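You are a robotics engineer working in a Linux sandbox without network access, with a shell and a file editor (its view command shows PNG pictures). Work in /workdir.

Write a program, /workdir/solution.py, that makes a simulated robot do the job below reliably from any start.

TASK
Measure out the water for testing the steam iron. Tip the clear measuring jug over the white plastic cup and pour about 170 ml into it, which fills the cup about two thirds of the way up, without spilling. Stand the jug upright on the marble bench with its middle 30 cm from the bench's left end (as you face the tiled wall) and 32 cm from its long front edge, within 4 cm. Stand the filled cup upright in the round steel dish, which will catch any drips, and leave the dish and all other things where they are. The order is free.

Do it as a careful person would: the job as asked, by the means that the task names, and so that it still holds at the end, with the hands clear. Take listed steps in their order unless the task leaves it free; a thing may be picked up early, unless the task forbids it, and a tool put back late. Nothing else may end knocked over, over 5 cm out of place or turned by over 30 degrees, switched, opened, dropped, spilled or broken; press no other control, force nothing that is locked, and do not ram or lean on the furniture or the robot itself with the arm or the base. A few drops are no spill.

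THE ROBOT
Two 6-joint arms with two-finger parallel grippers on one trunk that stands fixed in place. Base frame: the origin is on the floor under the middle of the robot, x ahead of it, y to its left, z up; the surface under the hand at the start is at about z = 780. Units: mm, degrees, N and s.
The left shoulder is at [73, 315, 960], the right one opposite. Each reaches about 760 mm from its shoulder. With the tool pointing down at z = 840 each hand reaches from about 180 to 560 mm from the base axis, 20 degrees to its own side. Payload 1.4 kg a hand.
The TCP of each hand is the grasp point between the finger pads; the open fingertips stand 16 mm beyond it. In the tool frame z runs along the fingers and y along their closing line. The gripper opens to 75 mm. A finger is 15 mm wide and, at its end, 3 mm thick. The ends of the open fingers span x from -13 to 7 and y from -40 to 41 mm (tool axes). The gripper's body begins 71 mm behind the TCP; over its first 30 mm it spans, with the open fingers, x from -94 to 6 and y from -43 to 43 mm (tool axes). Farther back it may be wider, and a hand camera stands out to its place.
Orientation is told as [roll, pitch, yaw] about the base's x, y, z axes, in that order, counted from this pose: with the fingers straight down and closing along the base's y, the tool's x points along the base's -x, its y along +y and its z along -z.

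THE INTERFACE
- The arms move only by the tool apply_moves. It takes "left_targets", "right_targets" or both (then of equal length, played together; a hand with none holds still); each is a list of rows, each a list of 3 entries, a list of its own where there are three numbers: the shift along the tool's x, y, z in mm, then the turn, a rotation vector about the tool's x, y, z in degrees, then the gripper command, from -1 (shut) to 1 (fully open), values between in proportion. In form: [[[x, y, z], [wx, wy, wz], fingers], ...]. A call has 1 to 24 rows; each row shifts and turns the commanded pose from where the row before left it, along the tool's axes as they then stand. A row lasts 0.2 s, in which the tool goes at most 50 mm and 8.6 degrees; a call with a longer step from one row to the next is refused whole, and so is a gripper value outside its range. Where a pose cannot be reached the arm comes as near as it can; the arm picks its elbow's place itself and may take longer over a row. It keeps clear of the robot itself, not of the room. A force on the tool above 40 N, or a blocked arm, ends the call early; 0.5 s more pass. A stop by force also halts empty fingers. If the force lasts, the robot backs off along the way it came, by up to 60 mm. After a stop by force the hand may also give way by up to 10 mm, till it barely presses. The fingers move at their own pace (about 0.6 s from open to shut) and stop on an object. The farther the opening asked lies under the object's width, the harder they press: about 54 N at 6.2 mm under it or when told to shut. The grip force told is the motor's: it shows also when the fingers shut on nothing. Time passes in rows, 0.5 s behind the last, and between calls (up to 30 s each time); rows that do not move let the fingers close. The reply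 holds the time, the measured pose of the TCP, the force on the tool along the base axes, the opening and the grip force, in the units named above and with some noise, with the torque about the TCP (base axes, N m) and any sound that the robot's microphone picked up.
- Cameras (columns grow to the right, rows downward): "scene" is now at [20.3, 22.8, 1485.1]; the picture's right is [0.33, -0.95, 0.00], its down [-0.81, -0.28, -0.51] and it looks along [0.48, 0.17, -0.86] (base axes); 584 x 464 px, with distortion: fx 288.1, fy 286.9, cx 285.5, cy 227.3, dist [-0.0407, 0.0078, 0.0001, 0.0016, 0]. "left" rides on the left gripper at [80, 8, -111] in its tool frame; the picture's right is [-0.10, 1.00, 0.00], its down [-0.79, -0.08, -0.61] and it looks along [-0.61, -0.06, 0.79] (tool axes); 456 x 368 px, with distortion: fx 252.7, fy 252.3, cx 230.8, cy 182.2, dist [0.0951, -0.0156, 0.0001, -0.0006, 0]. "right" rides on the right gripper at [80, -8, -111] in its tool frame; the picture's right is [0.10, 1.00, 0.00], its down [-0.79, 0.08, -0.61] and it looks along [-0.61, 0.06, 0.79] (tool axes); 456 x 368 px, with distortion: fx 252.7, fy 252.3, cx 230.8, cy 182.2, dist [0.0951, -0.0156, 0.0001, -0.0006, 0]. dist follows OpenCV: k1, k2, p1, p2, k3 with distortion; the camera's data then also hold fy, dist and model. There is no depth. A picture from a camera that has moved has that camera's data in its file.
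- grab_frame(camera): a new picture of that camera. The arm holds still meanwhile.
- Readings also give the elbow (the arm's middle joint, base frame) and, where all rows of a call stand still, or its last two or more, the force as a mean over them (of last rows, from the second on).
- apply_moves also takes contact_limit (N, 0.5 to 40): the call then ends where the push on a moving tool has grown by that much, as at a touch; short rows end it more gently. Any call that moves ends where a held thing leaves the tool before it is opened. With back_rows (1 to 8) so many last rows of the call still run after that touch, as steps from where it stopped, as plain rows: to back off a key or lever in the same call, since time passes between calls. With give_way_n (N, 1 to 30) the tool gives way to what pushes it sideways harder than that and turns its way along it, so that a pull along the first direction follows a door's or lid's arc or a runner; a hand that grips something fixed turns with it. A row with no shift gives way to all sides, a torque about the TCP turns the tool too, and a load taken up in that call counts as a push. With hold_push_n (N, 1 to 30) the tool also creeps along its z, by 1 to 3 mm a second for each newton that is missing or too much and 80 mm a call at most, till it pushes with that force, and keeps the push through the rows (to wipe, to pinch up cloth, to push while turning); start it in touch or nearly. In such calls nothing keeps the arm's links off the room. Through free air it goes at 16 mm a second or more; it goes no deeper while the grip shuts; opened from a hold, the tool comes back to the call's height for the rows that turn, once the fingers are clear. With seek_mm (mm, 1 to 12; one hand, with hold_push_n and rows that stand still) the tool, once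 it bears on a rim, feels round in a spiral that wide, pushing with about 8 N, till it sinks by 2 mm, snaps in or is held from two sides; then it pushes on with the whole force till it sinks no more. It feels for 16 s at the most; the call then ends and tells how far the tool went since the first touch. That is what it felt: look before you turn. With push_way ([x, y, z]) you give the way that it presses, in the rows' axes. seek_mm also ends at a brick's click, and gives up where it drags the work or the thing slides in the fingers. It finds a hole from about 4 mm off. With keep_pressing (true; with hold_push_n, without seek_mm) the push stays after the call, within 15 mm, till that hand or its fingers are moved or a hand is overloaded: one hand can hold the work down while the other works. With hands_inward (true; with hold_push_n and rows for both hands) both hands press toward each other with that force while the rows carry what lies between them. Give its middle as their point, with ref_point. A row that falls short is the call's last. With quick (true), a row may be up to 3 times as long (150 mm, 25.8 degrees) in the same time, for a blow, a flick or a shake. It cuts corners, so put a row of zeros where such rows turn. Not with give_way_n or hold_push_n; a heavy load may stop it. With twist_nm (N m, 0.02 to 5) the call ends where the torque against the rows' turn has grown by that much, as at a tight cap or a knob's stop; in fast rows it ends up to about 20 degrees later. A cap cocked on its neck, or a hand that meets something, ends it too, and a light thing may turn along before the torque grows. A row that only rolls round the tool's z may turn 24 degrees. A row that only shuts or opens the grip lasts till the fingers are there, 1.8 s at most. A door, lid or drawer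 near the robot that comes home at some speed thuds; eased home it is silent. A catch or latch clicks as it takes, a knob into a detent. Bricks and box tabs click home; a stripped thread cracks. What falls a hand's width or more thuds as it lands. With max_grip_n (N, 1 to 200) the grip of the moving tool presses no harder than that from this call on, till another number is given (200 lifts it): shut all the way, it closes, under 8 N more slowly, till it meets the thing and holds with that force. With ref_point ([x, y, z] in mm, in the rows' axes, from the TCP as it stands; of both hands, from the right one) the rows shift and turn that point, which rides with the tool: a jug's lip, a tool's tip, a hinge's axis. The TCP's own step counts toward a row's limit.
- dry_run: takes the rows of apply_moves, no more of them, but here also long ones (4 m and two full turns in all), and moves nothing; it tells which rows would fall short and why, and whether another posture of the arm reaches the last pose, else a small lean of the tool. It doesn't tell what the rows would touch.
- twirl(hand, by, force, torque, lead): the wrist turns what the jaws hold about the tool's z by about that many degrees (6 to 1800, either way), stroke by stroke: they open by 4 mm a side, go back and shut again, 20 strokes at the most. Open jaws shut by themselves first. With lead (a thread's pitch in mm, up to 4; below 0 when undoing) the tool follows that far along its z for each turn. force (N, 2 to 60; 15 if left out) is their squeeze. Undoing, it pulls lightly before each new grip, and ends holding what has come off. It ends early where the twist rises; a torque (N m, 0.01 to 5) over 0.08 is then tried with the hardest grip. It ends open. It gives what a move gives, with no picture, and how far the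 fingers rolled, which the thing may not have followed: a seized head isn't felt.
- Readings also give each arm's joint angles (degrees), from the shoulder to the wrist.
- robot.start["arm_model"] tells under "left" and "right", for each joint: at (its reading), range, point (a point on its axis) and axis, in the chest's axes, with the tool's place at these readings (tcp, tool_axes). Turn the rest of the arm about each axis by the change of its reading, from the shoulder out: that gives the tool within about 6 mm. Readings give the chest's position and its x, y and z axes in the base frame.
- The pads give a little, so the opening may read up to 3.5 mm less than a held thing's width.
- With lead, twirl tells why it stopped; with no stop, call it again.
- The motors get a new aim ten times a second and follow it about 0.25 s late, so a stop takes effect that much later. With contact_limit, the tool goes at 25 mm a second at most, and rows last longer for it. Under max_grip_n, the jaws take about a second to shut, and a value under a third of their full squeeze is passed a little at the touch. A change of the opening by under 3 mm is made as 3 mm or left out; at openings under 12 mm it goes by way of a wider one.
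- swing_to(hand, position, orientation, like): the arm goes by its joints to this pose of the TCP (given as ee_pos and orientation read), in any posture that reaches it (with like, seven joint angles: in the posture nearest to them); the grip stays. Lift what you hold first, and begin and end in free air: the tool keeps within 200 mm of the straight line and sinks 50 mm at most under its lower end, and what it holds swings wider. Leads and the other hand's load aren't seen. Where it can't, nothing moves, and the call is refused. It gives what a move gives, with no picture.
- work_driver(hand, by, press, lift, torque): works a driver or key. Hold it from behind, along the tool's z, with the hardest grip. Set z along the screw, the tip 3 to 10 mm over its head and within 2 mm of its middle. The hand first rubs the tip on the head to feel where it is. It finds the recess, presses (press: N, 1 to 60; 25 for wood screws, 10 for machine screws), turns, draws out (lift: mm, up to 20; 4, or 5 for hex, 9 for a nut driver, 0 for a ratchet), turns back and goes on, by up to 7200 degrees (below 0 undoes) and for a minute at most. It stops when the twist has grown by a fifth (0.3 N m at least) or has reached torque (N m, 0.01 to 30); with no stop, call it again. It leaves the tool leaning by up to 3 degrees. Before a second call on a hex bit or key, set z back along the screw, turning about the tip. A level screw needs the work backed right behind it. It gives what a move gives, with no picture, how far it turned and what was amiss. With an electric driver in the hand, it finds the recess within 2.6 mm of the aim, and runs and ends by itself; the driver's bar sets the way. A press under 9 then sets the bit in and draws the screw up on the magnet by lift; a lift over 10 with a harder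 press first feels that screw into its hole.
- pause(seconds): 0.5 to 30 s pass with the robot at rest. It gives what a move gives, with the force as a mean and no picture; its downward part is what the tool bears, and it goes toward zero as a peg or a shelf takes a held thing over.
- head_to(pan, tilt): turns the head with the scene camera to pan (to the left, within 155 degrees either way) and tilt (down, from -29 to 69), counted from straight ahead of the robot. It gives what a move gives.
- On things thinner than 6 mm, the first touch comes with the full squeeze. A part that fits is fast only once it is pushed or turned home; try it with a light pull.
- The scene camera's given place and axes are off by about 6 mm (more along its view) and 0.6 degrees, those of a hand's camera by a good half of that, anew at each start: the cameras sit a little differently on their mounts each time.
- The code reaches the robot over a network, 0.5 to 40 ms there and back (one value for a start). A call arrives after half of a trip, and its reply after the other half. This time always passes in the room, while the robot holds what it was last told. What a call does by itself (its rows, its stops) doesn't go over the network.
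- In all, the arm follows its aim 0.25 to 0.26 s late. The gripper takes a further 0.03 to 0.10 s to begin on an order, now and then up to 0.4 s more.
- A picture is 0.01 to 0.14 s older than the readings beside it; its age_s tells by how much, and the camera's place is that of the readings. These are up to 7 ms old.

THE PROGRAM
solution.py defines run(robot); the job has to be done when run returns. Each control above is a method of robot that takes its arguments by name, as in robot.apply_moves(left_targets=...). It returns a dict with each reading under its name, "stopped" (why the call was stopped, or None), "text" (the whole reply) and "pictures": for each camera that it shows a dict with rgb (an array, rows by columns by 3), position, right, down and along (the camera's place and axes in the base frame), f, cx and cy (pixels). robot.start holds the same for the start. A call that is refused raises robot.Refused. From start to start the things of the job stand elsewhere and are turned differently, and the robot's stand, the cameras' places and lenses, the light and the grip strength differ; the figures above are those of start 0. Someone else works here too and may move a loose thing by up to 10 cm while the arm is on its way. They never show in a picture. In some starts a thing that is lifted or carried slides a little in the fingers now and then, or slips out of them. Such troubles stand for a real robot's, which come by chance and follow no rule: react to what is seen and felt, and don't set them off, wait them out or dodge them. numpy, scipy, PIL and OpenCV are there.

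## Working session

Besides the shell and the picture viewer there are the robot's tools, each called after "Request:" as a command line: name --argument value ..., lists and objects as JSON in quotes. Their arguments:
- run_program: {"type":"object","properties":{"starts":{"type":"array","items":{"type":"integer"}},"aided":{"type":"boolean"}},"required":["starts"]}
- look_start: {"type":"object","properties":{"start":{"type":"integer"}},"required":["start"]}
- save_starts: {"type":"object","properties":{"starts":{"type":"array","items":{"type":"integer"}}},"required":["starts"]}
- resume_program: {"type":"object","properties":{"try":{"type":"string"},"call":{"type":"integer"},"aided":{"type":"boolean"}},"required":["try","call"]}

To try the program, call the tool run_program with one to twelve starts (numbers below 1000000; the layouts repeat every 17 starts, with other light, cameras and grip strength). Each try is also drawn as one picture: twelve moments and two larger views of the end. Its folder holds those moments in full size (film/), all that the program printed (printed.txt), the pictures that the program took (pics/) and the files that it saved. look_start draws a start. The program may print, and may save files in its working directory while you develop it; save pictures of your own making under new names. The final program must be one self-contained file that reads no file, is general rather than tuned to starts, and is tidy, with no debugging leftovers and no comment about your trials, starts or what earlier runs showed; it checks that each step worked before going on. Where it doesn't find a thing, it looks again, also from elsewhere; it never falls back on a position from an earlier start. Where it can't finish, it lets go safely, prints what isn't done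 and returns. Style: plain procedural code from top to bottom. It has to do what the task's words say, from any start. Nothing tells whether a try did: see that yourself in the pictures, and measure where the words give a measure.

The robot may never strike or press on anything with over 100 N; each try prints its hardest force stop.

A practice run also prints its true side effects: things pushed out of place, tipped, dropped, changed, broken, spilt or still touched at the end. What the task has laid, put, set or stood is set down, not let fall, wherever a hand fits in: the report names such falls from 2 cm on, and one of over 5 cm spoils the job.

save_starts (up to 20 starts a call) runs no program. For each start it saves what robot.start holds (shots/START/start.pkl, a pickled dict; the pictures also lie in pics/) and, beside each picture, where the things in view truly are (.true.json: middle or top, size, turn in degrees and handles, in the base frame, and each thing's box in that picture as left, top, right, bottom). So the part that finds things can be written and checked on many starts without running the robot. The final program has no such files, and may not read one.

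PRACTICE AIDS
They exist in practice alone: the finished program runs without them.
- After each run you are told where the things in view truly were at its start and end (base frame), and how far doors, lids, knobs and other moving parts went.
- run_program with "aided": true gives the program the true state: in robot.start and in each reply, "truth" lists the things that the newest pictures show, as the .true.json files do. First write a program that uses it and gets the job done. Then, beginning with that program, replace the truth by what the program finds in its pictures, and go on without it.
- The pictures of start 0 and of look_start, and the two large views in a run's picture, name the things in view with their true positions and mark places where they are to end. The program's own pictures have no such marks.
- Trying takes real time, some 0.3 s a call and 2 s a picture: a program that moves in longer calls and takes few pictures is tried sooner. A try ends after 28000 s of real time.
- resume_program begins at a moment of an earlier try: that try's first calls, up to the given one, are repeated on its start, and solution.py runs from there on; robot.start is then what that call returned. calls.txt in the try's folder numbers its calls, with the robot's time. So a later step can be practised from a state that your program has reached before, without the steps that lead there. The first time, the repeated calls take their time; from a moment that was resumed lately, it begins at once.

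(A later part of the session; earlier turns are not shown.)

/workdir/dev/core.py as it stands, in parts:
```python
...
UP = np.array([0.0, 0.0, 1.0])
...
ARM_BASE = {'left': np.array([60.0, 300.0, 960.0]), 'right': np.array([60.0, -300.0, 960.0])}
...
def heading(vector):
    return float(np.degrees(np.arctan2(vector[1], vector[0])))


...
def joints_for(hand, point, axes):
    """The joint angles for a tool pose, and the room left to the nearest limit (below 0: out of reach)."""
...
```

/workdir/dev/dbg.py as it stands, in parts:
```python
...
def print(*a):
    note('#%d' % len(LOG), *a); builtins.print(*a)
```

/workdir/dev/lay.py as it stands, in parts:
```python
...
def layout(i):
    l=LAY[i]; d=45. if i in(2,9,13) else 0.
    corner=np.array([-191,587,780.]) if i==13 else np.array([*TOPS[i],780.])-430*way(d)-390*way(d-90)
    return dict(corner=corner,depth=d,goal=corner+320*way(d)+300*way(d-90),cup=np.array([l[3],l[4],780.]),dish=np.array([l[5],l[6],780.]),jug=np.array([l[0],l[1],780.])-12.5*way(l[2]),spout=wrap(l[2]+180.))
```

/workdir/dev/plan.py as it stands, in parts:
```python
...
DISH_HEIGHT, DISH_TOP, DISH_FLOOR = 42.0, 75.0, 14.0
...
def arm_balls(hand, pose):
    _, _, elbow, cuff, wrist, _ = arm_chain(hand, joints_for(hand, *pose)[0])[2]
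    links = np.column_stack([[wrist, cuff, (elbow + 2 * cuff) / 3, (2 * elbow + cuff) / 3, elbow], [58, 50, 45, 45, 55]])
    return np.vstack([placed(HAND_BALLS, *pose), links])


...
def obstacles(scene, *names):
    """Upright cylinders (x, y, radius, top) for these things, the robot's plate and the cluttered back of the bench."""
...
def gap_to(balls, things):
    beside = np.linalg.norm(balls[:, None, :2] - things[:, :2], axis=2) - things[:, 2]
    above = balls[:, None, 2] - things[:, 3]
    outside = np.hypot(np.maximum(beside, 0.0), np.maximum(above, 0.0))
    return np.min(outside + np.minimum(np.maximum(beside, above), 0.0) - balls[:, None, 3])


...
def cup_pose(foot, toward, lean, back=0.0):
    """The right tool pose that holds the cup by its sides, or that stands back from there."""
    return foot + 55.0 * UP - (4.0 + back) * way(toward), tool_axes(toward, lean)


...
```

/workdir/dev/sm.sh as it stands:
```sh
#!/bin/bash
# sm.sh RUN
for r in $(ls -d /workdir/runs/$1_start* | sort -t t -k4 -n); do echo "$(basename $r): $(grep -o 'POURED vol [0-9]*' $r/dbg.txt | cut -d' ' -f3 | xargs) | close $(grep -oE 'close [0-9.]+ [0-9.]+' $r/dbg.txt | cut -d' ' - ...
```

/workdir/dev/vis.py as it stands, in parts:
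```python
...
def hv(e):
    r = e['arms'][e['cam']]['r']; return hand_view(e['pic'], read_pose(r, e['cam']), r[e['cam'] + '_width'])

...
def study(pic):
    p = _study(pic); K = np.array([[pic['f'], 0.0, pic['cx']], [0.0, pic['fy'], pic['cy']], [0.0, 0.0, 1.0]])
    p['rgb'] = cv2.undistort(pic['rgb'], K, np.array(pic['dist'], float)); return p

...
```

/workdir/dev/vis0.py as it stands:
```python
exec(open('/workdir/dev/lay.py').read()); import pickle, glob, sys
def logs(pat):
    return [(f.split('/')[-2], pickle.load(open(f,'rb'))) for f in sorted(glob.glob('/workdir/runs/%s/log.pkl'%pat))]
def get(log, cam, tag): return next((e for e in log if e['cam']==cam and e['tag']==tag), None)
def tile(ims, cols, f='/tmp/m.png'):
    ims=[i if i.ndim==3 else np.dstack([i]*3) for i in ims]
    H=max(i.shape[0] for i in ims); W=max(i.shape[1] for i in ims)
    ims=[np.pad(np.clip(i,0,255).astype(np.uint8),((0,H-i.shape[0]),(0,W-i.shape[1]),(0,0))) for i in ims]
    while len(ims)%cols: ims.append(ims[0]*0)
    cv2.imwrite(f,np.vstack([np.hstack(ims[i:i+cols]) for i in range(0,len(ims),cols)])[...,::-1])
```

View /tmp/m.png

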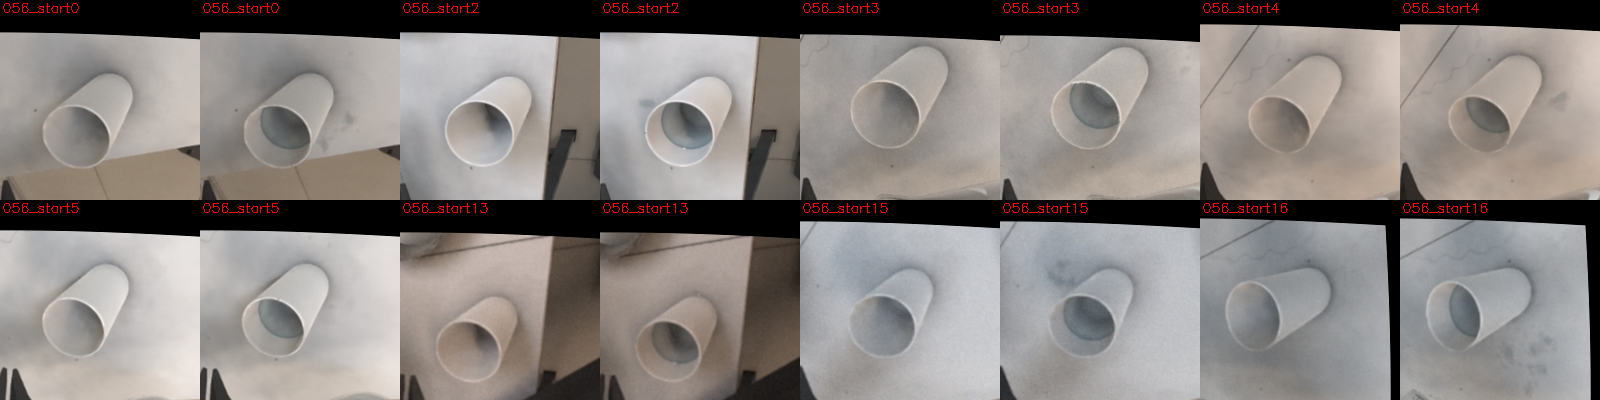

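Request:
run_program --starts '[26,27,29,30,31,32,33,34,35,36,37,38]' --aided true

```text
start 26: the program ran to its end; ended at 183 s after 130 calls; force stops 0; side effects: none; picture: runs/057_start26/film.png
truly, at the start (base frame, mm): measuring jug middle [574.0, 79.0, 852.0], turned 118.0 degrees; plastic cup middle [578.0, -133.0, 830.0], turned -106.0 degrees; marble bench top top [778.0, 226.0, 780.0], turned -45.0 degrees; screw dish top [744.0, -231.0, 794.0], turned -96.0 degrees; steel parts dish middle [744.0, -231.0, 801.0], turned -96.0 degrees
truly, at the end (base frame, mm): measuring jug middle [651.0, 206.0, 852.0], turned 47.0 degrees; plastic cup middle [740.0, -225.0, 844.0], turned -118.0 degrees; marble bench top top [778.0, 226.0, 780.0], turned -45.0 degrees; screw dish top [744.0, -231.0, 794.0], turned -96.0 degrees
truly, parts that move: large fibre router front antenna turns from 4 (shut) to 95 (open) degrees: 4.4 at the start, 4.4 to 4.4 on the way, 4.4 at the end

start 27: the program ran to its end; ended at 208 s after 139 calls; force stops 0; side effects: none; picture: runs/057_start27/film.png
truly, at the start (base frame, mm): measuring jug middle [453.0, 272.0, 852.0], turned -94.0 degrees; plastic cup middle [415.0, 98.0, 830.0], turned 126.0 degrees; marble bench top top [660.0, 160.0, 780.0], turned -90.0 degrees; screw dish top [364.0, -211.0, 794.0], turned 2.0 degrees; steel parts dish middle [364.0, -211.0, 801.0], turned 2.0 degrees; iron heel cover middle [792.0, -393.0, 813.0], turned -112.0 degrees; iron soleplate middle [763.0, -485.0, 815.0], turned 147.0 degrees; bit case lid middle [829.0, -250.0, 819.0], turned to -0.0 degrees (shut 0.0, open 165.0); screwdriver bit case middle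 [826.0, -242.0, 810.0], turned -63.0 degrees
truly, at the end (base frame, mm): measuring jug middle [547.0, 249.0, 852.0], turned -151.0 degrees; plastic cup middle [353.0, -212.0, 844.0], turned 138.0 degrees; marble bench top top [660.0, 160.0, 780.0], turned -90.0 degrees; steel parts dish middle [364.0, -211.0, 801.0], turned 2.0 degrees
truly, parts that move: bit case lid turns from 0 (shut) to 165 (open) degrees: -0 at the start, -0 to -0 on the way, -0 at the end; large fibre router front antenna turns from 4 (shut) to 95 (open) degrees: 4.4 at the start, 4.4 to 4.4 on the way, 4.4 at the end

start 29: the program ran to its end; ended at 186 s after 132 calls; force stops 0; side effects: none; picture: runs/057_start29/film.png
truly, at the start (base frame, mm): measuring jug middle [512.0, 399.0, 852.0], turned 133.0 degrees; plastic cup middle [427.0, 83.0, 830.0], turned 139.0 degrees; marble bench top top [760.0, 160.0, 780.0], turned -90.0 degrees; screw dish top [434.0, -165.0, 794.0], turned -87.0 degrees; steel parts dish middle [434.0, -165.0, 801.0], turned -87.0 degrees
truly, at the end (base frame, mm): measuring jug middle [652.0, 245.0, 852.0], turned 50.0 degrees; plastic cup middle [433.0, -166.0, 844.0], turned 133.0 degrees; marble bench top top [760.0, 160.0, 780.0], turned -90.0 degrees
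truly, parts that move: large fibre router front antenna turns from 4 (shut) to 95 (open) degrees: 4.4 at the start, 4.4 to 4.4 on the way, 4.4 at the end

start 30: the program ran to its end; ended at 458 s after 262 calls; force stops 0; side effects: none; picture: runs/057_start30/film.png
truly, at the start (base frame, mm): measuring jug middle [127.0, 587.0, 852.0], turned 131.0 degrees; plastic cup middle [277.0, 202.0, 830.0], turned -39.0 degrees; screw dish top [456.0, 149.0, 794.0], turned -81.0 degrees; steel parts dish middle [456.0, 149.0, 801.0], turned -81.0 degrees
truly, at the end (base frame, mm): measuring jug middle [249.0, 601.0, 852.0], turned 108.0 degrees; plastic cup middle [450.0, 147.0, 844.0], turned -54.0 degrees
truly, parts that move: large fibre router front antenna turns from 4 (shut) to 95 (open) degrees: 4.4 at the start, 4.4 to 4.4 on the way, 4.4 at the end; bit case lid turns from 0 (shut) to 165 (open) degrees: -0 at the start, -0 to -0 on the way, -0 at the end
A step did not work: the jug has slid in the fingers

start 31: the program ran to its end; ended at 248 s after 158 calls; force stops 0; side effects: none; picture: runs/057_start31/film.png
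truly, at the start (base frame, mm): measuring jug middle [532.0, 253.0, 852.0], turned 37.0 degrees; plastic cup middle [430.0, 71.0, 830.0], turned -112.0 degrees; marble bench top top [760.0, 160.0, 780.0], turned -90.0 degrees; screw dish top [406.0, -160.0, 794.0], turned 63.0 degrees; steel parts dish middle [406.0, -160.0, 801.0], turned 63.0 degrees
truly, at the end (base frame, mm): measuring jug middle [655.0, 251.0, 852.0], turned 47.0 degrees; plastic cup middle [404.0, -161.0, 844.0], turned -99.0 degrees; marble bench top top [760.0, 160.0, 780.0], turned -90.0 degrees
truly, parts that move: large fibre router front antenna turns from 4 (shut) to 95 (open) degrees: 4.4 at the start, 4.4 to 4.4 on the way, 4.4 at the end
A step did not work: the dish is not seen under the cup

start 32: the program ran to its end; ended at 251 s after 124 calls; force stops 0; side effects: none; picture: runs/057_start32/film.png
truly, at the start (base frame, mm): measuring jug middle [428.0, 267.0, 852.0], turned 118.0 degrees; plastic cup middle [473.0, -24.0, 830.0], turned 48.0 degrees; marble bench top top [710.0, 160.0, 780.0], turned -90.0 degrees; screw dish top [430.0, -216.0, 794.0], turned -20.0 degrees; steel parts dish middle [430.0, -216.0, 801.0], turned -20.0 degrees; iron heel cover middle [842.0, -393.0, 813.0], turned -112.0 degrees
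truly, at the end (base frame, mm): measuring jug middle [596.0, 252.0, 852.0], turned -9.0 degrees; plastic cup middle [473.0, -24.0, 830.0], turned 48.0 degrees; marble bench top top [710.0, 160.0, 780.0], turned -90.0 degrees; screw dish top [430.0, -216.0, 794.0], turned -20.0 degrees
truly, parts that move: large fibre router front antenna turns from 4 (shut) to 95 (open) degrees: 4.4 at the start, 4.4 to 4.4 on the way, 4.4 at the end; bit case lid turns from 0 (shut) to 165 (open) degrees: -0 at the start, -0 to -0 on the way, -0 at the end
A step did not work: the jug is not where it should be beside the cup
A step did not work: the handle of the jug is out of reach
A step did not work: the handle of the jug is out of reach
A step did not work: the handle of the jug is out of reach
A step did not work: the handle of the jug is out of reach
A step did not work: the handle of the jug is out of reach
A step did not work: the handle of the jug is out of reach
A step did not work: the handle of the jug is out of reach
A step did not work: the handle of the jug is out of reach
A step did not work: the handle of the jug is out of reach
Not done: the cup is not filled
Not done: the cup does not stand in the dish

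start 33: the program ran to its end; ended at 195 s after 128 calls; force stops 0; side effects: none; picture: runs/057_start33/film.png
truly, at the start (base frame, mm): measuring jug middle [600.0, 232.0, 852.0], turned -157.0 degrees; plastic cup middle [582.0, 80.0, 830.0], turned 141.0 degrees; marble bench top top [760.0, 160.0, 780.0], turned -90.0 degrees; screw dish top [465.0, -233.0, 794.0], turned -99.0 degrees; steel parts dish middle [465.0, -233.0, 801.0], turned -99.0 degrees
truly, at the end (base frame, mm): measuring jug middle [644.0, 260.0, 852.0], turned -142.0 degrees; plastic cup middle [457.0, -239.0, 844.0], turned 97.0 degrees; marble bench top top [760.0, 160.0, 780.0], turned -90.0 degrees
truly, parts that move: large fibre router front antenna turns from 4 (shut) to 95 (open) degrees: 4.4 at the start, 4.4 to 4.4 on the way, 4.4 at the end; bit case lid turns from 0 (shut) to 165 (open) degrees: -0 at the start, -0 to -0 on the way, -0 at the end

start 34: the program ran to its end; ended at 202 s after 143 calls; force stops 0; side effects: none; picture: runs/057_start34/film.png
truly, at the start (base frame, mm): measuring jug middle [513.0, 380.0, 852.0], turned -144.0 degrees; plastic cup middle [418.0, 80.0, 830.0], turned -14.0 degrees; marble bench top top [760.0, 160.0, 780.0], turned -90.0 degrees; screw dish top [484.0, -141.0, 794.0], turned 176.0 degrees; steel parts dish middle [484.0, -141.0, 801.0], turned 176.0 degrees
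truly, at the end (base frame, mm): measuring jug middle [663.0, 254.0, 852.0], turned -96.0 degrees; plastic cup middle [484.0, -145.0, 844.0], turned -39.0 degrees; marble bench top top [760.0, 160.0, 780.0], turned -90.0 degrees
truly, parts that move: large fibre router front antenna turns from 4 (shut) to 95 (open) degrees: 4.4 at the start, 4.4 to 4.4 on the way, 4.4 at the end

start 35: the program ran to its end; ended at 203 s after 137 calls; force stops 0; side effects: none; picture: runs/057_start35/film.png
truly, at the start (base frame, mm): measuring jug middle [568.0, 210.0, 852.0], turned -138.0 degrees; plastic cup middle [414.0, 42.0, 830.0], turned 167.0 degrees; marble bench top top [810.0, 110.0, 780.0], turned -90.0 degrees; screw dish top [514.0, -225.0, 794.0], turned -90.0 degrees; steel parts dish middle [514.0, -225.0, 801.0], turned -90.0 degrees
truly, at the end (base frame, mm): measuring jug middle [710.0, 199.0, 852.0], turned -89.0 degrees; plastic cup middle [510.0, -219.0, 844.0], turned 136.0 degrees; marble bench top top [810.0, 110.0, 780.0], turned -90.0 degrees
truly, parts that move: large fibre router front antenna turns from 4 (shut) to 95 (open) degrees: 4.4 at the start, 4.4 to 4.4 on the way, 4.4 at the end

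start 36: the program ran to its end; ended at 150 s after 117 calls; force stops 0; side effects: none; picture: runs/057_start36/film.png
truly, at the start (base frame, mm): measuring jug middle [471.0, 197.0, 852.0], turned 102.0 degrees; plastic cup middle [566.0, -99.0, 830.0], turned 93.0 degrees; marble bench top top [778.0, 226.0, 780.0], turned -45.0 degrees; screw dish top [762.0, -167.0, 794.0], turned -18.0 degrees; steel parts dish middle [762.0, -167.0, 801.0], turned -18.0 degrees
truly, at the end (base frame, mm): measuring jug middle [639.0, 223.0, 852.0], turned 46.0 degrees; plastic cup middle [566.0, -99.0, 830.0], turned 93.0 degrees; marble bench top top [778.0, 226.0, 780.0], turned -45.0 degrees; screw dish top [762.0, -167.0, 794.0], turned -18.0 degrees
truly, parts that move: large fibre router front antenna turns from 4 (shut) to 95 (open) degrees: 4.4 at the start, 4.4 to 4.4 on the way, 4.4 at the end
A step did not work: the cup or the dish is out of reach
A step did not work: the cup or the dish is out of reach
A step did not work: the cup or the dish is out of reach
A step did not work: the cup or the dish is out of reach
A step did not work: the cup or the dish is out of reach
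A step did not work: the cup or the dish is out of reach
A step did not work: the cup or the dish is out of reach
A step did not work: the cup or the dish is out of reach
A step did not work: the cup or the dish is out of reach
Not done: the cup does not stand in the dish

start 37: the program ran to its end; ended at 189 s after 128 calls; force stops 0; side effects: none; picture: runs/057_start37/film.png
truly, at the start (base frame, mm): measuring jug middle [465.0, 337.0, 852.0], turned -130.0 degrees; plastic cup middle [479.0, 64.0, 830.0], turned 81.0 degrees; marble bench top top [710.0, 160.0, 780.0], turned -90.0 degrees; screw dish top [439.0, -106.0, 794.0], turned 5.0 degrees; steel parts dish middle [439.0, -106.0, 801.0], turned 5.0 degrees
truly, at the end (base frame, mm): measuring jug middle [602.0, 246.0, 852.0], turned -152.0 degrees; plastic cup middle [444.0, -106.0, 844.0], turned 94.0 degrees; marble bench top top [710.0, 160.0, 780.0], turned -90.0 degrees; screw dish top [439.0, -106.0, 794.0], turned 6.0 degrees
truly, parts that move: large fibre router front antenna turns from 4 (shut) to 95 (open) degrees: 4.4 at the start, 4.4 to 4.4 on the way, 4.4 at the end

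start 38: the program ran to its end; ended at 665 s after 386 calls; force stops 0; side effects: none; picture: runs/057_start38/film.png
truly, at the start (base frame, mm): measuring jug middle [542.0, 297.0, 852.0], turned -71.0 degrees; plastic cup middle [526.0, 62.0, 830.0], turned -68.0 degrees; marble bench top top [710.0, 160.0, 780.0], turned -90.0 degrees; screw dish top [412.0, -232.0, 794.0], turned -121.0 degrees; steel parts dish middle [412.0, -232.0, 801.0], turned -121.0 degrees; iron heel cover middle [842.0, -393.0, 813.0], turned -112.0 degrees
truly, at the end (base frame, mm): measuring jug middle [608.0, 250.0, 852.0], turned -148.0 degrees; plastic cup middle [420.0, -234.0, 844.0], turned -40.0 degrees; marble bench top top [710.0, 160.0, 780.0], turned -90.0 degrees; screw dish top [412.0, -232.0, 794.0], turned -121.0 degrees
truly, parts that move: large fibre router front antenna turns from 4 (shut) to 95 (open) degrees: 4.4 at the start, 4.4 to 4.4 on the way, 4.4 at the end; bit case lid turns from 0 (shut) to 165 (open) degrees: -0 at the start, -0 to -0 on the way, -0 at the end
A step did not work: the jug is not where it should be beside the cup
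A step did not work: the jug is not where it should be beside the cup
A step did not work: the jug has slid in the fingers
A step did not work: the jug has slid in the fingers
A step did not work: the jug has slid in the fingers
```

```bash
cd /workdir/dev; ./sm.sh 057 | grep -v "out of reach"; head -50 ../runs/057_start32/dbg.txt | cut -c1-220; tail -12 ../runs/057_start36/dbg.txt | cut -c1-200
```

```text
057_start26: 179 | close 0.56 0.54 0.62 0.65 0.65 | over 0.57 | watch 0.63 | jugfit 0.33 cupfit 0.57
057_start27: 179 | close 0.47 0.42 0.74 0.71 0.67 | over 0.51 | watch 0.68 | jugfit 0.47 cupfit 0.58
057_start29: 157 | close 0.54 0.58 0.72 0.68 0.67 | over 0.56 | watch 0.76 | jugfit 0.39 cupfit 0.64
057_start30: 174 | close 0.47 0.55 0.48 0.5 0.56 0.53 0.62 0.72 0.68 | over 0.56 0.55 0.48 | watch 0.67 0.67 | jugfit 0.41 cupfit 0.60
     WIDTH 9.90 18.00 1.70 [ 5.2 -4.6 -1.2]
       then 9.90 52.10 [1.9 0.4 1.2]
     A step did not work: the jug has slid in the fingers
057_start31: 175 | close 0.57 0.57 0.73 0.72 0.71 0.74 0.71 0.67 | over 0.55 | watch 0.75 | jugfit 0.40 cupfit 0.64
     A step did not work: the dish is not seen under the cup
057_start32:  | close 0.41 0.59 | over 0.62 0.56 0.57 0.55 0.57 0.58 0.56 0.59 0.57 0.56 | watch 0.65 | jugfit 0.23 cupfit 0.64
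     WIDTH 9.50 24.80 9.50 [ 6.7 -1.9 13.4]
       then 9.70 55.60 [ 4.8 -1.1  5.6]
     A step did not work: the jug is not where it should be beside the cup
     Not done: the cup is not filled
     Not done: the cup does not stand in the dish
057_start33: 165 | close 0.6 0.58 0.74 0.72 0.71 | over 0.59 | watch 0.68 | jugfit 0.32 cupfit 0.62
057_start34: 177 | close 0.51 0.4 0.67 0.67 0.68 | over 0.59 | watch 0.67 | jugfit 0.42 cupfit 0.62
057_start35: 169 | close 0.57 0.48 0.68 0.72 0.74 | over 0.71 | watch 0.68 | jugfit 0.48 cupfit 0.61
057_start36: 172 | close 0.61 0.57 | over 0.67 | watch 0.68 | jugfit 0.38 cupfit 0.62
     Not done: the cup does not stand in the dish
057_start37: 170 | close 0.57 0.48 0.64 0.64 0.7 | over 0.62 | watch 0.69 | jugfit 0.39 cupfit 0.59
057_start38: 179 | close 0.48 0.42 0.53 0.48 0.54 0.46 0.58 0.49 0.49 0.45 0.51 0.45 0.68 0.67 0.74 | over 0.51 0.62 0.56 0.57 0.55 0.58 | watch 0.67 0.67 0.66 0.66 0.66 0.67 | jugfit 0.27 cupfit 0.47
     A step did not work: the jug is not where it should be beside the cup
     A step did not work: the jug is not where it should be beside the cup
     WIDTH 9.90 21.10 1.90 [14.3  1.2 17.6]
       then 9.00 56.60 [3.1 1.7 5.7]
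     A step did not work: the jug has slid in the fingers
     WIDTH 9.80 24.40 1.60 [12.7  2.5 12. ]
       then 9.80 56.90 [3.4 2.3 3.9]
     A step did not work: the jug has slid in the fingers
     WIDTH 9.80 21.70 2.00 [10.9 -1.  17. ]
       then 10.00 56.90 [ 2.  -0.5  7.9]
     A step did not work: the jug has slid in the fingers
scan dish [(([ 438.8, -205.7,  780.3]), (0.81), None), False]
scan cup [(([482.1,  -8.9, 779.5]), (0.52), None), False]
scan jug [(([437. , 269.8, 782.4]), (0.46), 85), False]
jug off [-169.    -0.2    0. ] cup off [ 43.3 196.8   0. ]
[0.59 0.58 0.57 0.55] over 0.62 [  2.1 -12.8   8.1] -66.35 83.41
[0.41 0.41 0.37 0.41] [0.41 0.41 0.37 0.40] close 58.00 0.41 [ -6.5  -0.1 -12.4] [ 2.7  1.8 -1.2] 83.11
close 42.00 0.59 [ 7.7 -1.9  4.5] [-0.  -2.3  0.3] 81.33
 53.3 l grasp [393.  340.7 859.7] e [-1.9  0.6 -1.4] [-0.3  0.3  0.3] trim [ 0.1  0.3 -0.6 -1.   0.  -0. ] w 9.50
scan dish [(([ 438.7, -205.7,  780.4]), (0.81), None), (([ 438.9, -206. ,  780. ]), (0.81), None)]
scan cup [(([481.9,  -9. , 779.8]), (0.52), None), (([481.9,  -9.1, 780. ]), (0.52), None)]
[0.65 0.64 0.26 0.64] watch 0.65 [ -8.4 -16.7  -2.2] [0. 1. 0.] onset 47.33 side -1
 68.9 l lifted [392.2 341.2 898.1] e [-2.7  1.1 -5. ] [0.3 1.4 0.1] trim [ 0.1  0.1 -0.5 -1.8 -0.2 -0.1] w 9.40
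2 3 WIDTH 9.50 24.80 9.50 [ 6.7 -1.9 13.4]
  then 9.70 55.60 [ 4.8 -1.1  5.6]
6 -4 1 -1 1 2 3 4 1 3 2 3 L42 b[0, 0, 0] gap38 room12
[0.32 0.24 0.26 0.21] [0.45 0.24 0.25 0.21]    jug 0.45 cup 0.64 lip [-71.    9.6  80.5] rot [-18.5   7.6   2.1] 
   jug 0.23 cup 0.64 scan dish [(([ 438.8, -205.7,  780.3]), (0.81), None), (([ 438.9, -205.9,  780. ]), (0.81), None)]
scan cup [(([482. ,  -9. , 779.5]), (0.54), None), (([481.7,  -8.9, 780. ]), (0.54), None)]
-1 15 -0 3 1 -2 -7 -7 L42 b[0, 0, 0] gap42 room23
107.9 l touched [663.2 313.8 888. ] e [ 5.4  0.9 26.9] [ 0.1 -3.1 -0.5] trim [-0.  -0.8 -0.1 -0.6 -1.  -0.9] w 9.70
109.4 l lowered [662.4 313.5 888.5] e [ 4.6  0.6 10.5] [-1.6 -1.5 -0.6] trim [-0. -0. -0. -0. -0. -0.] w 9.70
#9 A step did not work: the jug is not where it should be beside the cup
scan dish [(([ 438.9, -205.8,  780.1]), (0.81), None), (([ 439. , -206.1,  780. ]), (0.8), None)]
scan cup [(([481.9,  -9. , 779.8]), (0.52), None), (([481.9,  -9. , 780. ]), (0.52), None)]
scan jug [(([586.9, 271.6, 781.8]), (0.51), 83), (([588.5, 272.4, 780. ]), (0.5), 83)]
jug off [-8.6  5.6  0. ] cup off [ 42.9 196.8   0. ]
[0.58 0.58 0.58 0.59] over 0.56 [  5.1 -15.7   5.7] 169.06 81.27
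#11 A step did not work: the handle of the jug is out of reach
scan dish [(([ 438.7, -205.7,  780.4]), (0.81), None), (([ 439. , -206.1,  780. ]), (0.8), None)]
scan cup [(([482.2,  -9.1, 779.4]), (0.52), None), (([481.7,  -9. , 780. ]), (0.52), None)]
scan jug [(([586.9, 271.7, 781.5]), (0.52), 83), (([588.4, 272.3, 780. ]), (0.51), 83)]
jug off [-7.2  0.6  0. ] cup off [ 43.  196.8   0. ]
[0.56 0.59 0.57 0.59] over 0.57 [  2.2 -15.9   5.4] 169.12 82.67
#13 A step did not work: the handle of the jug is out of reach
scan dish [(([ 438.7, -205.7,  780.4]), (0.81), None), (([ 439. , -206.1,  780. ]), (0.81), None)]
scan cup [(([482.1,  -9.1, 779.4]), (0.53), None), (([481.8,  -9. , 780. ]), (0.53), None)]
scan jug [(([586.8, 271.6, 781.7]), (0.51), 83), (([588.2, 272.3, 780. ]), (0.5), 83)]
jug off [-7.3  0.4  0. ] cup off [ 43.3 196.7   0. ]
[0.56 0.58 0.56 0.56] over 0.55 [  1.9 -15.6   6.7] 168.65 82.60
#15 A step did not work: the handle of the jug is out of reach
scan dish [(([ 438.8, -205.7,  780.3]), (0.81), None), (([ 439. , -206.1,  780. ]), (0.81), None)]
scan cup [(([481.9,  -9. , 779.8]), (0.52), None), (([481.8,  -9. , 780. ]), (0.52), None)]
scan jug [(([586.9, 271.7, 781.4]), (0.52), 83), (([588.3, 272.3, 780. ]), (0.51), 83)]
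jug off [-7.2  0.5  0. ] cup off [ 43.1 196.7   0. ]
[0.59 0.58 0.58 0.57] over 0.57 [  1.1 -16.4   6.9] 168.55 82.41
#17 A step did not work: the handle of the jug is out of reach
scan dish [(([ 438.7, -205.7,  780.5]), (0.81), None), (([ 439. , -206.1,  780. ]), (0.81), None)]
scan cup [(([482.3,  -9.1, 779.2]), (0.52), None), (([481.8,  -9.1, 780. ]), (0.51), None)]
scan jug [(([587. , 271.7, 781.7]), (0.51), 83), (([588.4, 272.3, 780. ]), (0.5), 83)]
jug off [-7.2  0.5  0. ] cup off [ 43.6 196.6   0. ]
jug off [4.  7.1 0. ] cup off [-200.2   67.7    0. ]
#34 A step did not work: the cup or the dish is out of reach
scan dish [(([ 781.2, -154.5,  781. ]), (0.79), None), (([ 782.1, -154.6,  780. ]), (0.79), None)]
scan cup [(([581. , -86.8, 779.4]), (0.55), None), (([580.6, -86.7, 780. ]), (0.55), None)]
scan jug [(([640.6, 232.5, 783.5]), (0.51), 66), (([644.4, 233.9, 780. ]), (0.5), 65)]
jug off [4.7 7.2 0. ] cup off [-200.1   67.7    0. ]
#35 A step did not work: the cup or the dish is out of reach
scan dish [(([ 781.1, -154.5,  781.1]), (0.79), None), (([ 782.2, -154.6,  780. ]), (0.79), None)]
scan cup [(([580.7, -86.7, 779.9]), (0.55), None), (([580.6, -86.8, 780. ]), (0.55), None)]
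scan jug [(([640.8, 232.8, 783.2]), (0.52), 65), (([644.4, 233.9, 780. ]), (0.51), 64)]
jug off [4.9 7.4 0. ] cup off [-200.4   67.8    0. ]
#36 Not done: the cup does not stand in the dish
```

View /workdir/runs/057_start32/film.png

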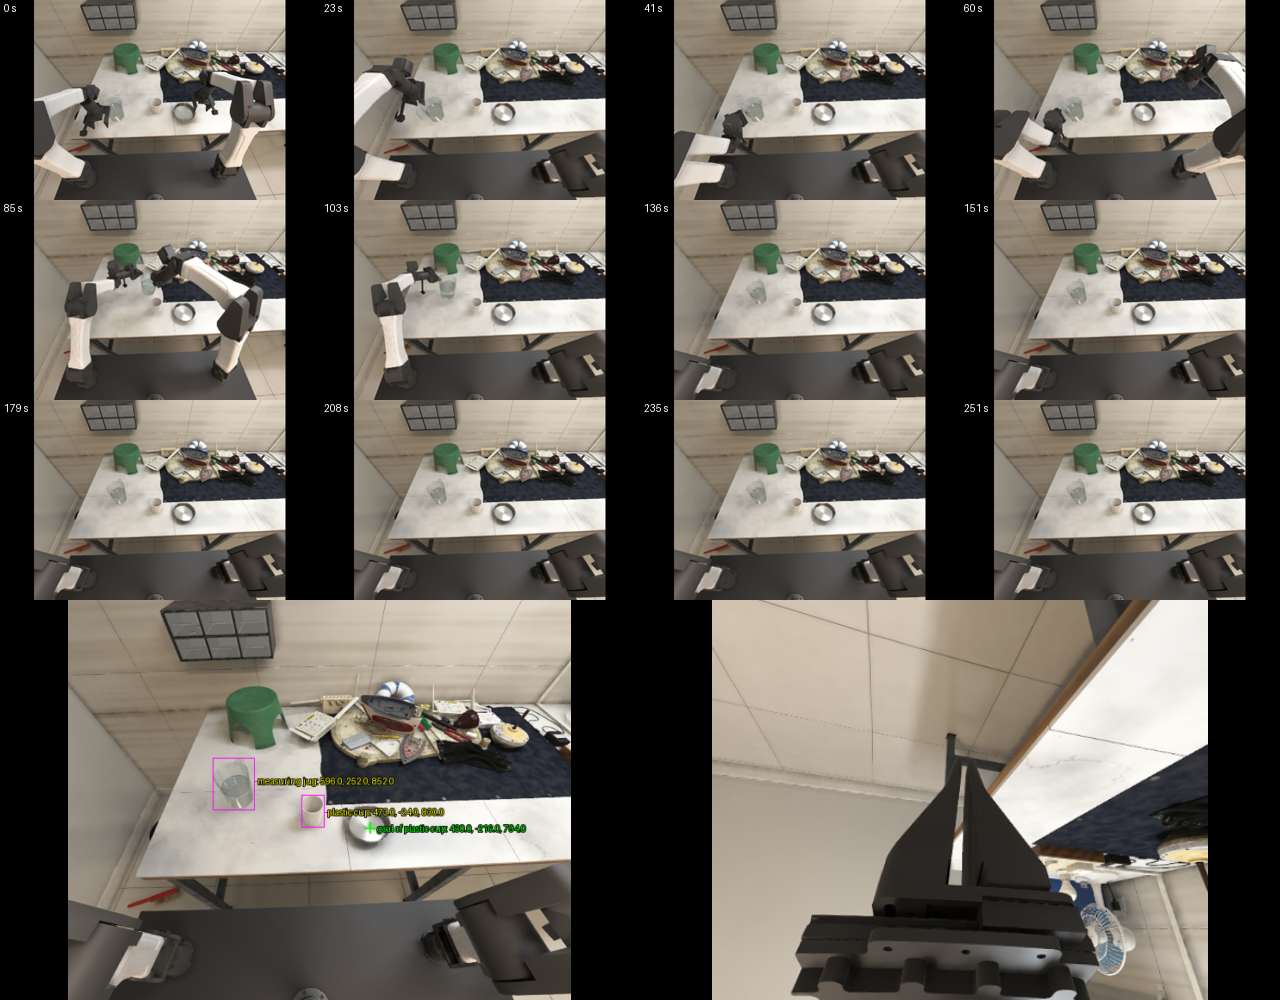

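```bash
cd /workdir/dev; cat rp.sh; cat > tr.py <<'E'
exec(open('/workdir/dev/vis.py').read())
log = pickle.load(open('/workdir/runs/%s/log.pkl' % sys.argv[1], 'rb'))
for k, e in list(enumerate(log))[int(sys.argv[2]):int(sys.argv[3])]:
    print(k, e['cam'], e['tag'], e['arms']['left']['r']['clock'], [(t['name'][-3:], t['centre'], t.get('yaw'), t.get('tilt'), t.get('handles')) for t in e['truth'] or [] if t['name'][-3:] in ('jug', 'cup')], e['arms']['left']['r']['left_ee_pos'])
E
python tr.py 057_start32 0 12; ./rp.sh ../runs/057_start32 left 28 75 2>&1 | cut -c1-200 | head -50
```

```text
#!/bin/bash
# rp.sh RUNDIR hand from to
sed -n "$3,$4p" /workdir/runs/$1/replies.txt | python -c "
import sys, re
h = '$2'
for l in sys.stdin:
    g = lambda k: (re.search(k + r': ([^|]*)', l) or [0, ''])[1].strip()
    print(l.split()[0][:5], re.findall(r\"'(\w+)'\", l[l.index('} ['):l.index(']', l.index('} ['))])[-3:], g('clock'), g(h + '_ee_pos'), g(h + '_contact_force'), 'w', g(h + '_width'), g(h + '_gripper_force'), ' '.join(x for x in l.split('|') if 'sound' in x or 'stopped' in x or 'short' in x or 'heard' in x)[-160:])
"
0 scene survey 14.2 [('jug', [428.0, 267.0, 852.0], 118.0, 0, [[390.0, 338.0, 860.0]]), ('cup', [473.0, -24.0, 830.0], 48.0, 0, None)] [101.3, 526.3, 1011.6]
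1 left serve_jug 22.9 [('jug', [428.0, 267.0, 852.0], 118.0, 0, [[390.0, 338.0, 860.0]]), ('cup', [473.0, -24.0, 830.0], 48.0, 0, None)] [376.0, 270.9, 1017.5]
2 left serve_jug close_in 35.4 [('jug', [428.0, 267.0, 852.0], 118.0, 0, [[390.0, 338.0, 860.0]]), ('cup', [473.0, -24.0, 830.0], 48.0, 0, None)] [377.2, 318.9, 880.4]
3 left serve_jug close_in 44.5 [('jug', [428.0, 267.0, 852.0], 118.0, 0, [[390.0, 338.0, 860.0]]), ('cup', [473.0, -24.0, 830.0], 48.0, 0, None)] [361.1, 324.2, 873.8]
4 scene serve_jug 53.3 [('jug', [429.0, 268.0, 853.0], 116.0, 1, [[394.0, 340.0, 861.0]]), ('cup', [473.0, -24.0, 830.0], 48.0, 0, None)] [393.0, 340.7, 859.7]
5 right serve_jug 64.2 [('jug', [430.0, 268.0, 853.0], 116.0, 1, [[394.0, 340.0, 861.0]]), ('cup', [473.0, -24.0, 830.0], 48.0, 0, None)] [393.2, 340.7, 859.7]
6 right serve_jug pour 81.4 [('jug', [627.0, 39.0, 958.0], 29.0, 30, [[689.0, 71.0, 998.0]]), ('cup', [473.0, -24.0, 830.0], 48.0, 0, None)] [681.6, 67.2, 1029.7]
7 right serve_jug pour 84.7 [('jug', [601.0, 29.0, 930.0], 32.0, 13, [[666.0, 70.0, 955.0]]), ('cup', [473.0, -24.0, 830.0], 48.0, 0, None)] [659.1, 75.1, 986.5]
8 scene serve_jug 97.0 [('jug', [601.0, 29.0, 945.0], 32.0, 14, [[666.0, 70.0, 971.0]]), ('cup', [473.0, -24.0, 830.0], 48.0, 0, None)] [657.5, 75.1, 1001.9]
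9 scene survey 123.0 [('jug', [596.0, 252.0, 852.0], -9.0, 0, [[675.0, 240.0, 860.0]]), ('cup', [473.0, -24.0, 830.0], 48.0, 0, None)] [99.7, 525.2, 1013.0]
10 left serve_jug 129.3 [('jug', [596.0, 252.0, 852.0], -9.0, 0, [[675.0, 240.0, 860.0]]), ('cup', [473.0, -24.0, 830.0], 48.0, 0, None)] [525.0, 281.6, 1018.6]
11 scene survey 137.0 [('jug', [596.0, 252.0, 852.0], -9.0, 0, [[675.0, 240.0, 860.0]]), ('cup', [473.0, -24.0, 830.0], 48.0, 0, None)] [101.5, 527.7, 1008.9]
swing ['serve_jug', 'lift_jug', 'bear'] 68.9 [392.2, 341.2, 898.1] [0.8, -0.6, -11.0] w 9.4 55.5 
swing ['pour', 'carry', 'bear'] 69.7 [428.6, 323.0, 904.7] [-4.9, 1.1, -5.3] w 9.4 54.6 
swing ['pour', 'carry', 'bear'] 70.5 [462.0, 302.6, 905.6] [-6.0, 0.1, -6.0] w 9.4 55.4 
swing ['pour', 'carry', 'bear'] 71.3 [498.8, 277.2, 916.5] [-3.1, 1.3, -4.9] w 24.8 9.5 
pause ['carry', 'bear', 'check'] 72.4 [496.9, 278.0, 908.7] [-0.8, -0.3, -5.2] w 9.7 55.6 
swing ['pour', 'carry', 'bear'] 73.2 [521.5, 257.2, 933.7] [-2.6, 0.7, -11.9] w 9.9 55.4 
swing ['pour', 'carry', 'bear'] 74.1 [549.8, 232.1, 938.9] [-7.4, 0.8, -6.7] w 9.5 54.6 
swing ['pour', 'carry', 'bear'] 74.9 [575.8, 207.1, 937.4] [-7.7, 0.3, -7.3] w 9.7 55.1 
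swing ['pour', 'carry', 'bear'] 75.7 [599.1, 182.9, 938.9] [-8.9, 1.5, -7.0] w 9.7 54.6 
swing ['pour', 'carry', 'bear'] 76.5 [620.3, 157.5, 940.4] [-9.7, 1.5, -7.2] w 9.7 55.7 
swing ['pour', 'carry', 'bear'] 77.4 [639.5, 133.1, 942.5] [-12.0, 0.8, -7.1] w 9.7 55.5 
swing ['pour', 'carry', 'bear'] 78.2 [654.8, 114.2, 954.9] [-11.1, 1.0, -8.8] w 9.7 54.9 
swing ['pour', 'carry', 'bear'] 79.1 [663.8, 97.6, 968.7] [-13.3, 1.6, -7.5] w 9.7 55.6 
swing ['pour', 'carry', 'bear'] 79.8 [670.9, 85.9, 989.4] [1.3, -0.9, -7.5] w 9.7 55.2 
swing ['pour', 'carry', 'bear'] 80.7 [677.1, 75.6, 1008.2] [-1.5, -0.1, -9.1] w 9.7 54.3 
swing ['pour', 'carry', 'bear'] 81.4 [681.6, 67.2, 1029.7] [-12.4, 2.9, -11.6] w 9.7 54.9 
swing ['pour', 'tip', 'bear'] 84.7 [659.1, 75.1, 986.5] [8.7, -1.9, -8.7] w 9.7 54.9 
swing ['pour', 'tip', 'bear'] 86.0 [658.3, 75.2, 999.8] [8.6, -1.3, -9.1] w 9.7 54.6 
swing ['pour', 'tip', 'bear'] 86.8 [657.8, 75.0, 1002.1] [14.5, -3.5, -9.6] w 9.7 54.5 
swing ['pour', 'tip', 'bear'] 87.5 [657.8, 75.0, 1001.6] [8.4, -2.1, -9.1] w 9.7 54.5 
apply ['travel', 'follow', 'send'] 92.9 [657.6, 75.0, 1001.7] [7.8, -2.0, -8.9] w 9.7 55.1 
apply ['travel', 'follow', 'send'] 97.0 [657.5, 75.1, 1001.9] [6.8, -1.4, -9.1] w 9.7 55.5 
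swing ['serve_jug', 'carry', 'bear'] 98.9 [659.6, 89.9, 975.1] [-6.5, 1.1, -10.8] w 9.7 55.2 
swing ['serve_jug', 'carry', 'bear'] 99.6 [662.8, 103.0, 964.3] [-1.3, -0.1, -4.9] w 9.7 55.2 
swing ['serve_jug', 'carry', 'bear'] 100.4 [665.5, 133.9, 925.7] [0.9, 0.3, -8.7] w 9.7 55.2 
swing ['serve_jug', 'carry', 'bear'] 101.2 [671.0, 169.4, 926.3] [-3.0, -0.5, -7.8] w 9.7 54.6 
swing ['serve_jug', 'carry', 'bear'] 101.9 [671.8, 205.0, 924.0] [5.3, 0.5, -6.7] w 9.7 54.7 
swing ['serve_jug', 'carry', 'bear'] 102.7 [670.6, 242.3, 920.9] [8.3, 1.2, -8.8] w 9.7 54.9 
swing ['serve_jug', 'carry', 'bear'] 103.4 [665.7, 278.4, 916.2] [6.7, 0.9, -7.8] w 9.7 54.9 
swing ['serve_jug', 'carry', 'bear'] 104.2 [658.4, 314.5, 915.5] [5.6, 1.5, -10.3] w 9.7 55.1 
swing ['serve_jug', 'lower_jug', 'bear'] 104.9 [660.9, 316.1, 911.3] [7.3, 2.0, -6.4] w 9.7 55.4 
swing ['serve_jug', 'lower_jug', 'bear'] 105.7 [660.8, 316.6, 906.1] [-4.6, -1.4, -5.1] w 9.7 55.2 
swing ['serve_jug', 'lower_jug', 'bear'] 106.4 [660.7, 315.8, 891.1] [0.7, 0.2, -5.3] w 9.7 54.6 
swing ['serve_jug', 'lower_jug', 'bear'] 107.1 [662.3, 314.7, 888.6] [-0.2, 2.4, -3.2] w 9.7 54.8 
swing ['serve_jug', 'lower_jug', 'bear'] 107.9 [663.2, 313.8, 888.0] [0.2, 0.2, -2.7] w 9.7 55.0 
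swing ['serve_jug', 'lower_jug', 'bear'] 108.6 [662.6, 313.1, 890.0] [10.2, 3.7, -3.2] w 9.7 55.3 
swing ['serve_jug', 'lower_jug', 'bear'] 109.4 [662.4, 313.5, 888.5] [11.4, 3.2, -1.1] w 9.7 55.7 
apply ['withdraw', 'set_fingers', 'send'] 111.1 [660.8, 314.5, 884.4] [3.2, 2.0, -0.3] w 37.6 0.1 
apply ['withdraw', 'follow', 'send'] 113.8 [614.4, 360.9, 881.9] [2.9, 1.7, -1.3] w 37.6 0.1 
apply ['travel', 'follow', 'send'] 119.2 [249.6, 575.7, 1050.9] [1.5, 1.2, -0.7] w 37.6 0.1 
apply ['travel', 'follow', 'send'] 121.9 [99.7, 525.3, 1013.0] [-0.6, 0.8, 2.1] w 37.6 0.1 
head_ ['_run_code', 'run', 'survey'] 123.0 [99.7, 525.2, 1013.0] [-0.1, 0.2, 1.7] w 37.6 0.0 
apply ['travel', 'follow', 'send'] 129.3 [525.0, 281.6, 1018.6] [-10.9, -0.7, -5.8] w 37.6 0.0 
apply ['travel', 'follow', 'send'] 136.0 [101.7, 527.6, 1008.9] [-0.2, -0.9, -2.0] w 37.6 0.2 
head_ ['_run_code', 'run', 'survey'] 137.0 [101.5, 527.7, 1008.9] [1.0, -0.1, -0.1] w 37.6 0.0 
apply ['travel', 'follow', 'send'] 143.4 [525.4, 272.4, 1021.1] [-7.0, 0.7, -3.3] w 37.6 0.0 
apply ['travel', 'follow', 'send'] 150.1 [99.9, 528.6, 1008.9] [1.2, 1.5, 2.3] w 37.6 0.0 
head_ ['_run_code', 'run', 'survey'] 151.1 [99.9, 528.5, 1008.8] [0.6, 1.4, 1.7] w 37.6 0.0 
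```

```bash
cd /workdir/dev; sed -n 55,75p ../runs/057_start32/calls.txt | cut -c1-100; grep -nE "jug 0|WIDTH|A step|over|grasp|lowered|touched| L[0-9]+ " ../runs/057_start38/dbg.txt | cut -c1-170 | head -40; python - <<'E'
exec(open('/workdir/dev/vis.py').read())
S=layout(2); S.update(dish=np.array([781.,-154,780]), cup=np.array([581.,-87,780]), jug=np.array([640.,232,780]), spout=-134)
for lean in (74,66.,58.):
  for foot, others in ((S['cup'], ('jug', 'dish')), (S['dish'] + DISH_FLOOR * UP, ('jug',))):
    o=[]
    for off in range(-70, 71, 5):
        toward = heading(foot - ARM_BASE['right']) + off
        poses = [cup_pose(foot + rise * UP, toward, lean, back) for back, rise in ((0, 0), (0, 60), (70, 0), (70, 60))]
        room = min(joints_for('right', *pose)[1] for pose in poses)
        gap = gap_to(np.vstack([arm_balls('right', pose) for pose in poses]), obstacles(S, *others))
        o.append((min(room, 14.0) - 14.0 + 0.7 * min(gap - 25.0, 0.0) - abs(off) / 25.0, room, gap, off))
    print(lean, np.round(max(o),1))
E
grep -m3 "jug off" ../runs/057_start36/dbg.txt
```

```text
55 87.5 s swing_to
56 92.9 s apply_moves
57 97.0 s apply_moves
58 97.1 s grab_frame
59 98.9 s swing_to
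60 99.6 s swing_to
61 100.4 s swing_to
62 101.2 s swing_to
63 101.9 s swing_to
64 102.7 s swing_to
65 103.4 s swing_to
66 104.2 s swing_to
67 104.9 s swing_to
68 105.7 s swing_to
69 106.4 s swing_to
70 107.1 s swing_to
71 107.9 s swing_to
72 108.6 s swing_to
73 109.4 s swing_to
74 111.1 s apply_moves
75 113.8 s apply_moves
5:[0.50 0.50 0.50 0.24] over 0.51 [  4.2 -16.3   4. ] 111.51 82.52
8: 46.8 l grasp [558.5 218.3 856.9] e [0.5 0.1 1.5] [ 1.5  0.1 -0.6] trim [ 0.4  0.2 -0.1  0.4 -0.  -0. ] w 9.80
13:-4 -2 -0 -0 -1 -1 -1 -1 1 -4 -4 -4 -0 -0 0 L42 b[-12, -105, 20] gap41 room9
14:[0.29 0.29 0.28 0.28] [0.29 0.29 0.28 0.28]    jug 0.29 cup 0.70 lip [-47.6   7.7  75.3] rot [0.6 1.9 0.9] 
15:   jug 0.27 cup 0.70 scan dish [(([ 419.9, -215.6,  779.9]), (0.82), None), (([ 419.8, -215.5,  780. ]), (0.83), None)]
17:-0 1 -1 -1 1 -1 0 1 2 1 1 L42 b[12, -105, 0] gap35 room14
18:110.1 l touched [521.6 213.7 857.9] e [1.5 0.4 2.5] [ 0.1 -0.2  0.2] trim [ 0.  -0.1 -0.4 -1.6 -1.   0.5] w 9.80
19:111.7 l lowered [520.1 213.8 855.7] e [-0.   0.5  0.3] [1.2 0.1 0.8] trim [ 0. -0. -0. -0. -0.  0.] w 9.60
20:#9 A step did not work: the jug is not where it should be beside the cup
25:[0.59 0.57 0.58 0.31] over 0.62 [  2.5 -17.7   3.4] 34.83 81.69
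28:158.0 l grasp [523.8 208.9 848.5] e [ 2.1 -1.2  1.9] [ 0.1 -0.6 -0.3] trim [-0.1  0.3 -0.6 -0.2  0.6 -0.1] w 9.80
33:-3 -3 -1 -2 -1 2 1 -3 -1 -1 -0 L42 b[12, -70, -20] gap35 room15
34:[0.32 0.32 0.25 0.32] [0.32 0.32 0.25 0.31]    jug 0.32 cup 0.71 lip [-38.4   7.8  78.4] rot [ 3.4 -1.   2. ] 
35:   jug 0.27 cup 0.70 scan dish [(([ 419.9, -215.7,  779.7]), (0.83), None), (([ 419.8, -215.5,  780. ]), (0.83), None)]
37:1 -0 -0 1 -3 0 1 2 1 1 2 L42 b[12, -70, -20] gap40 room14
38:216.1 l touched [525.  215.4 850.9] e [ 2.2 -0.1  4.3] [-0.2 -0.3 -0. ] trim [ 0.1 -0.1 -0.4 -1.4 -1.1  0.6] w 9.80
39:217.6 l lowered [526.2 216.  851.1] e [3.4 0.5 4.5] [ 0.9 -0.9  0.7] trim [ 0. -0. -0. -0. -0.  0.] w 9.80
40:#18 A step did not work: the jug is not where it should be beside the cup
45:[0.57 0.57 0.55 0.25] over 0.56 [  3.1 -19.8   7.1] 33.29 82.71
48:263.9 l grasp [529.6 212.6 846.1] e [ 1.  -0.2 -0.8] [ 0.5 -0.6 -0.2] trim [-0.2  0.3 -0.2 -0.5  1.1 -0.2] w 9.90
52:WIDTH 9.90 21.10 1.90 [14.3  1.2 17.6]
54:287.5 l touched [541.7 212.3 869.3] e [13.1 -0.5 22.4] [ 0.4 -5.2 -0.5] trim [-0.1  0.1 -0.  -1.3 -0.2 -0.2] w 8.80
55:289.1 l lowered [538.  217.5 867.3] e [9.4 4.7 8. ] [ 1.  -2.4  1.2] trim [-0.  0. -0. -0. -0. -0.] w 8.50
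56:#24 A step did not work: the jug has slid in the fingers
61:[0.55 0.55 0.55 0.55] over 0.57 [  5.9 -18.6   4.3] 28.03 81.13
64:347.8 l grasp [549.8 204.6 849.5] e [ 2.1 -0.6  1.9] [ 0.2 -1.5 -0.5] trim [-0.1  1.  -0.5  0.   1.2 -0. ] w 9.80
68:WIDTH 9.80 24.40 1.60 [12.7  2.5 12. ]
70:371.3 l touched [554.7 206.8 859.4] e [ 7.   1.6 11.8] [ 0.6 -1.8  0.4] trim [-0.   0.2 -0.3 -0.3  0.2 -0. ] w 9.80
71:372.8 l lowered [556.2 209.  860.1] e [ 8.5  3.8 10.7] [ 0.9 -2.4  1. ] trim [-0.  0. -0. -0.  0. -0.] w 9.60
72:#30 A step did not work: the jug has slid in the fingers
77:[0.54 0.54 0.54 0.23] over 0.55 [  6.7 -18.7   3.2] 29.64 81.28
80:427.6 l grasp [565.1 201.1 850.8] e [ 2.3 -0.6  2.4] [ 0.2 -1.2 -0.5] trim [-0.2  0.3 -0.  -0.8  0.6 -0.2] w 9.80
84:WIDTH 9.80 21.70 2.00 [10.9 -1.  17. ]
86:451.3 l touched [572.2 200.6 870.4] e [ 9.4 -1.1 22. ] [-0.1 -4.  -0.4] trim [-0.1  0.1 -0.1 -1.  -0.  -0.2] w 9.80
87:452.9 l lowered [572.1 203.6 872.6] e [ 9.3  1.9 12.2] [ 0.5 -3.3  0.3] trim [-0.  0. -0. -0. -0. -0.] w 9.80
88:#36 A step did not work: the jug has slid in the fingers
93:[0.56 0.55 0.55 0.23] over 0.58 [  1.2 -21.    7. ] 32.74 81.31
96:510.5 l grasp [579.9 192.1 853.5] e [3.3 0.4 2.1] [ 0.3 -1.7 -0.4] trim [-0.1  0.6 -0.5 -0.5  1.4 -0.4] w 9.80
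101:-3 -6 -3 -2 -1 -1 2 2 0 2 1 1 L42 b[12, -105, -20] gap41 room19
102:[0.29 0.27 0.26 0.24] [0.29 0.27 0.26 0.24]    jug 0.29 cup 0.69 lip [-43.1   8.3  74.3] rot [ 3.  -0.3  6.7] 
74 [  0.   23.  119.6   0. ]
74 [ -3.9  10.1 191.6   0. ]
66.0 [  0.   40.  119.6   0. ]
66.0 [-28.2 -14.2 181.5   0. ]
58.0 [  0.   49.8 119.6   0. ]
58.0 [-28.2 -14.2 176.    0. ]
jug off [-164.2  -29.5    0. ] cup off [-201.5   68.2    0. ]
jug off [5.3 7.9 0. ] cup off [-200.5   67.9    0. ]
jug off [4.3 7.5 0. ] cup off [-200.1   67.8    0. ]
```

```bash
cd /workdir/dev; cat > pj.py <<'E'
exec(open('/workdir/dev/vis.py').read())
ims=[]
for a in sys.argv[1:]:
    r, ks = a.split(':')
    log = pickle.load(open('/workdir/runs/%s/log.pkl' % r, 'rb'))
    for k in map(int, ks.split(',')):
        e = log[k]; pic = hv(e) if e['cam'] != 'scene' else study(e['pic'])
        ims.append(cv2.resize(pic['rgb'], None, fx=1.5, fy=1.5, interpolation=cv2.INTER_CUBIC))
tile(ims, min(3, len(ims)))
E
python pj.py 057_start38:6,7,15 057_start32:6,7 057_start33:12
```

```text
(no output)
```

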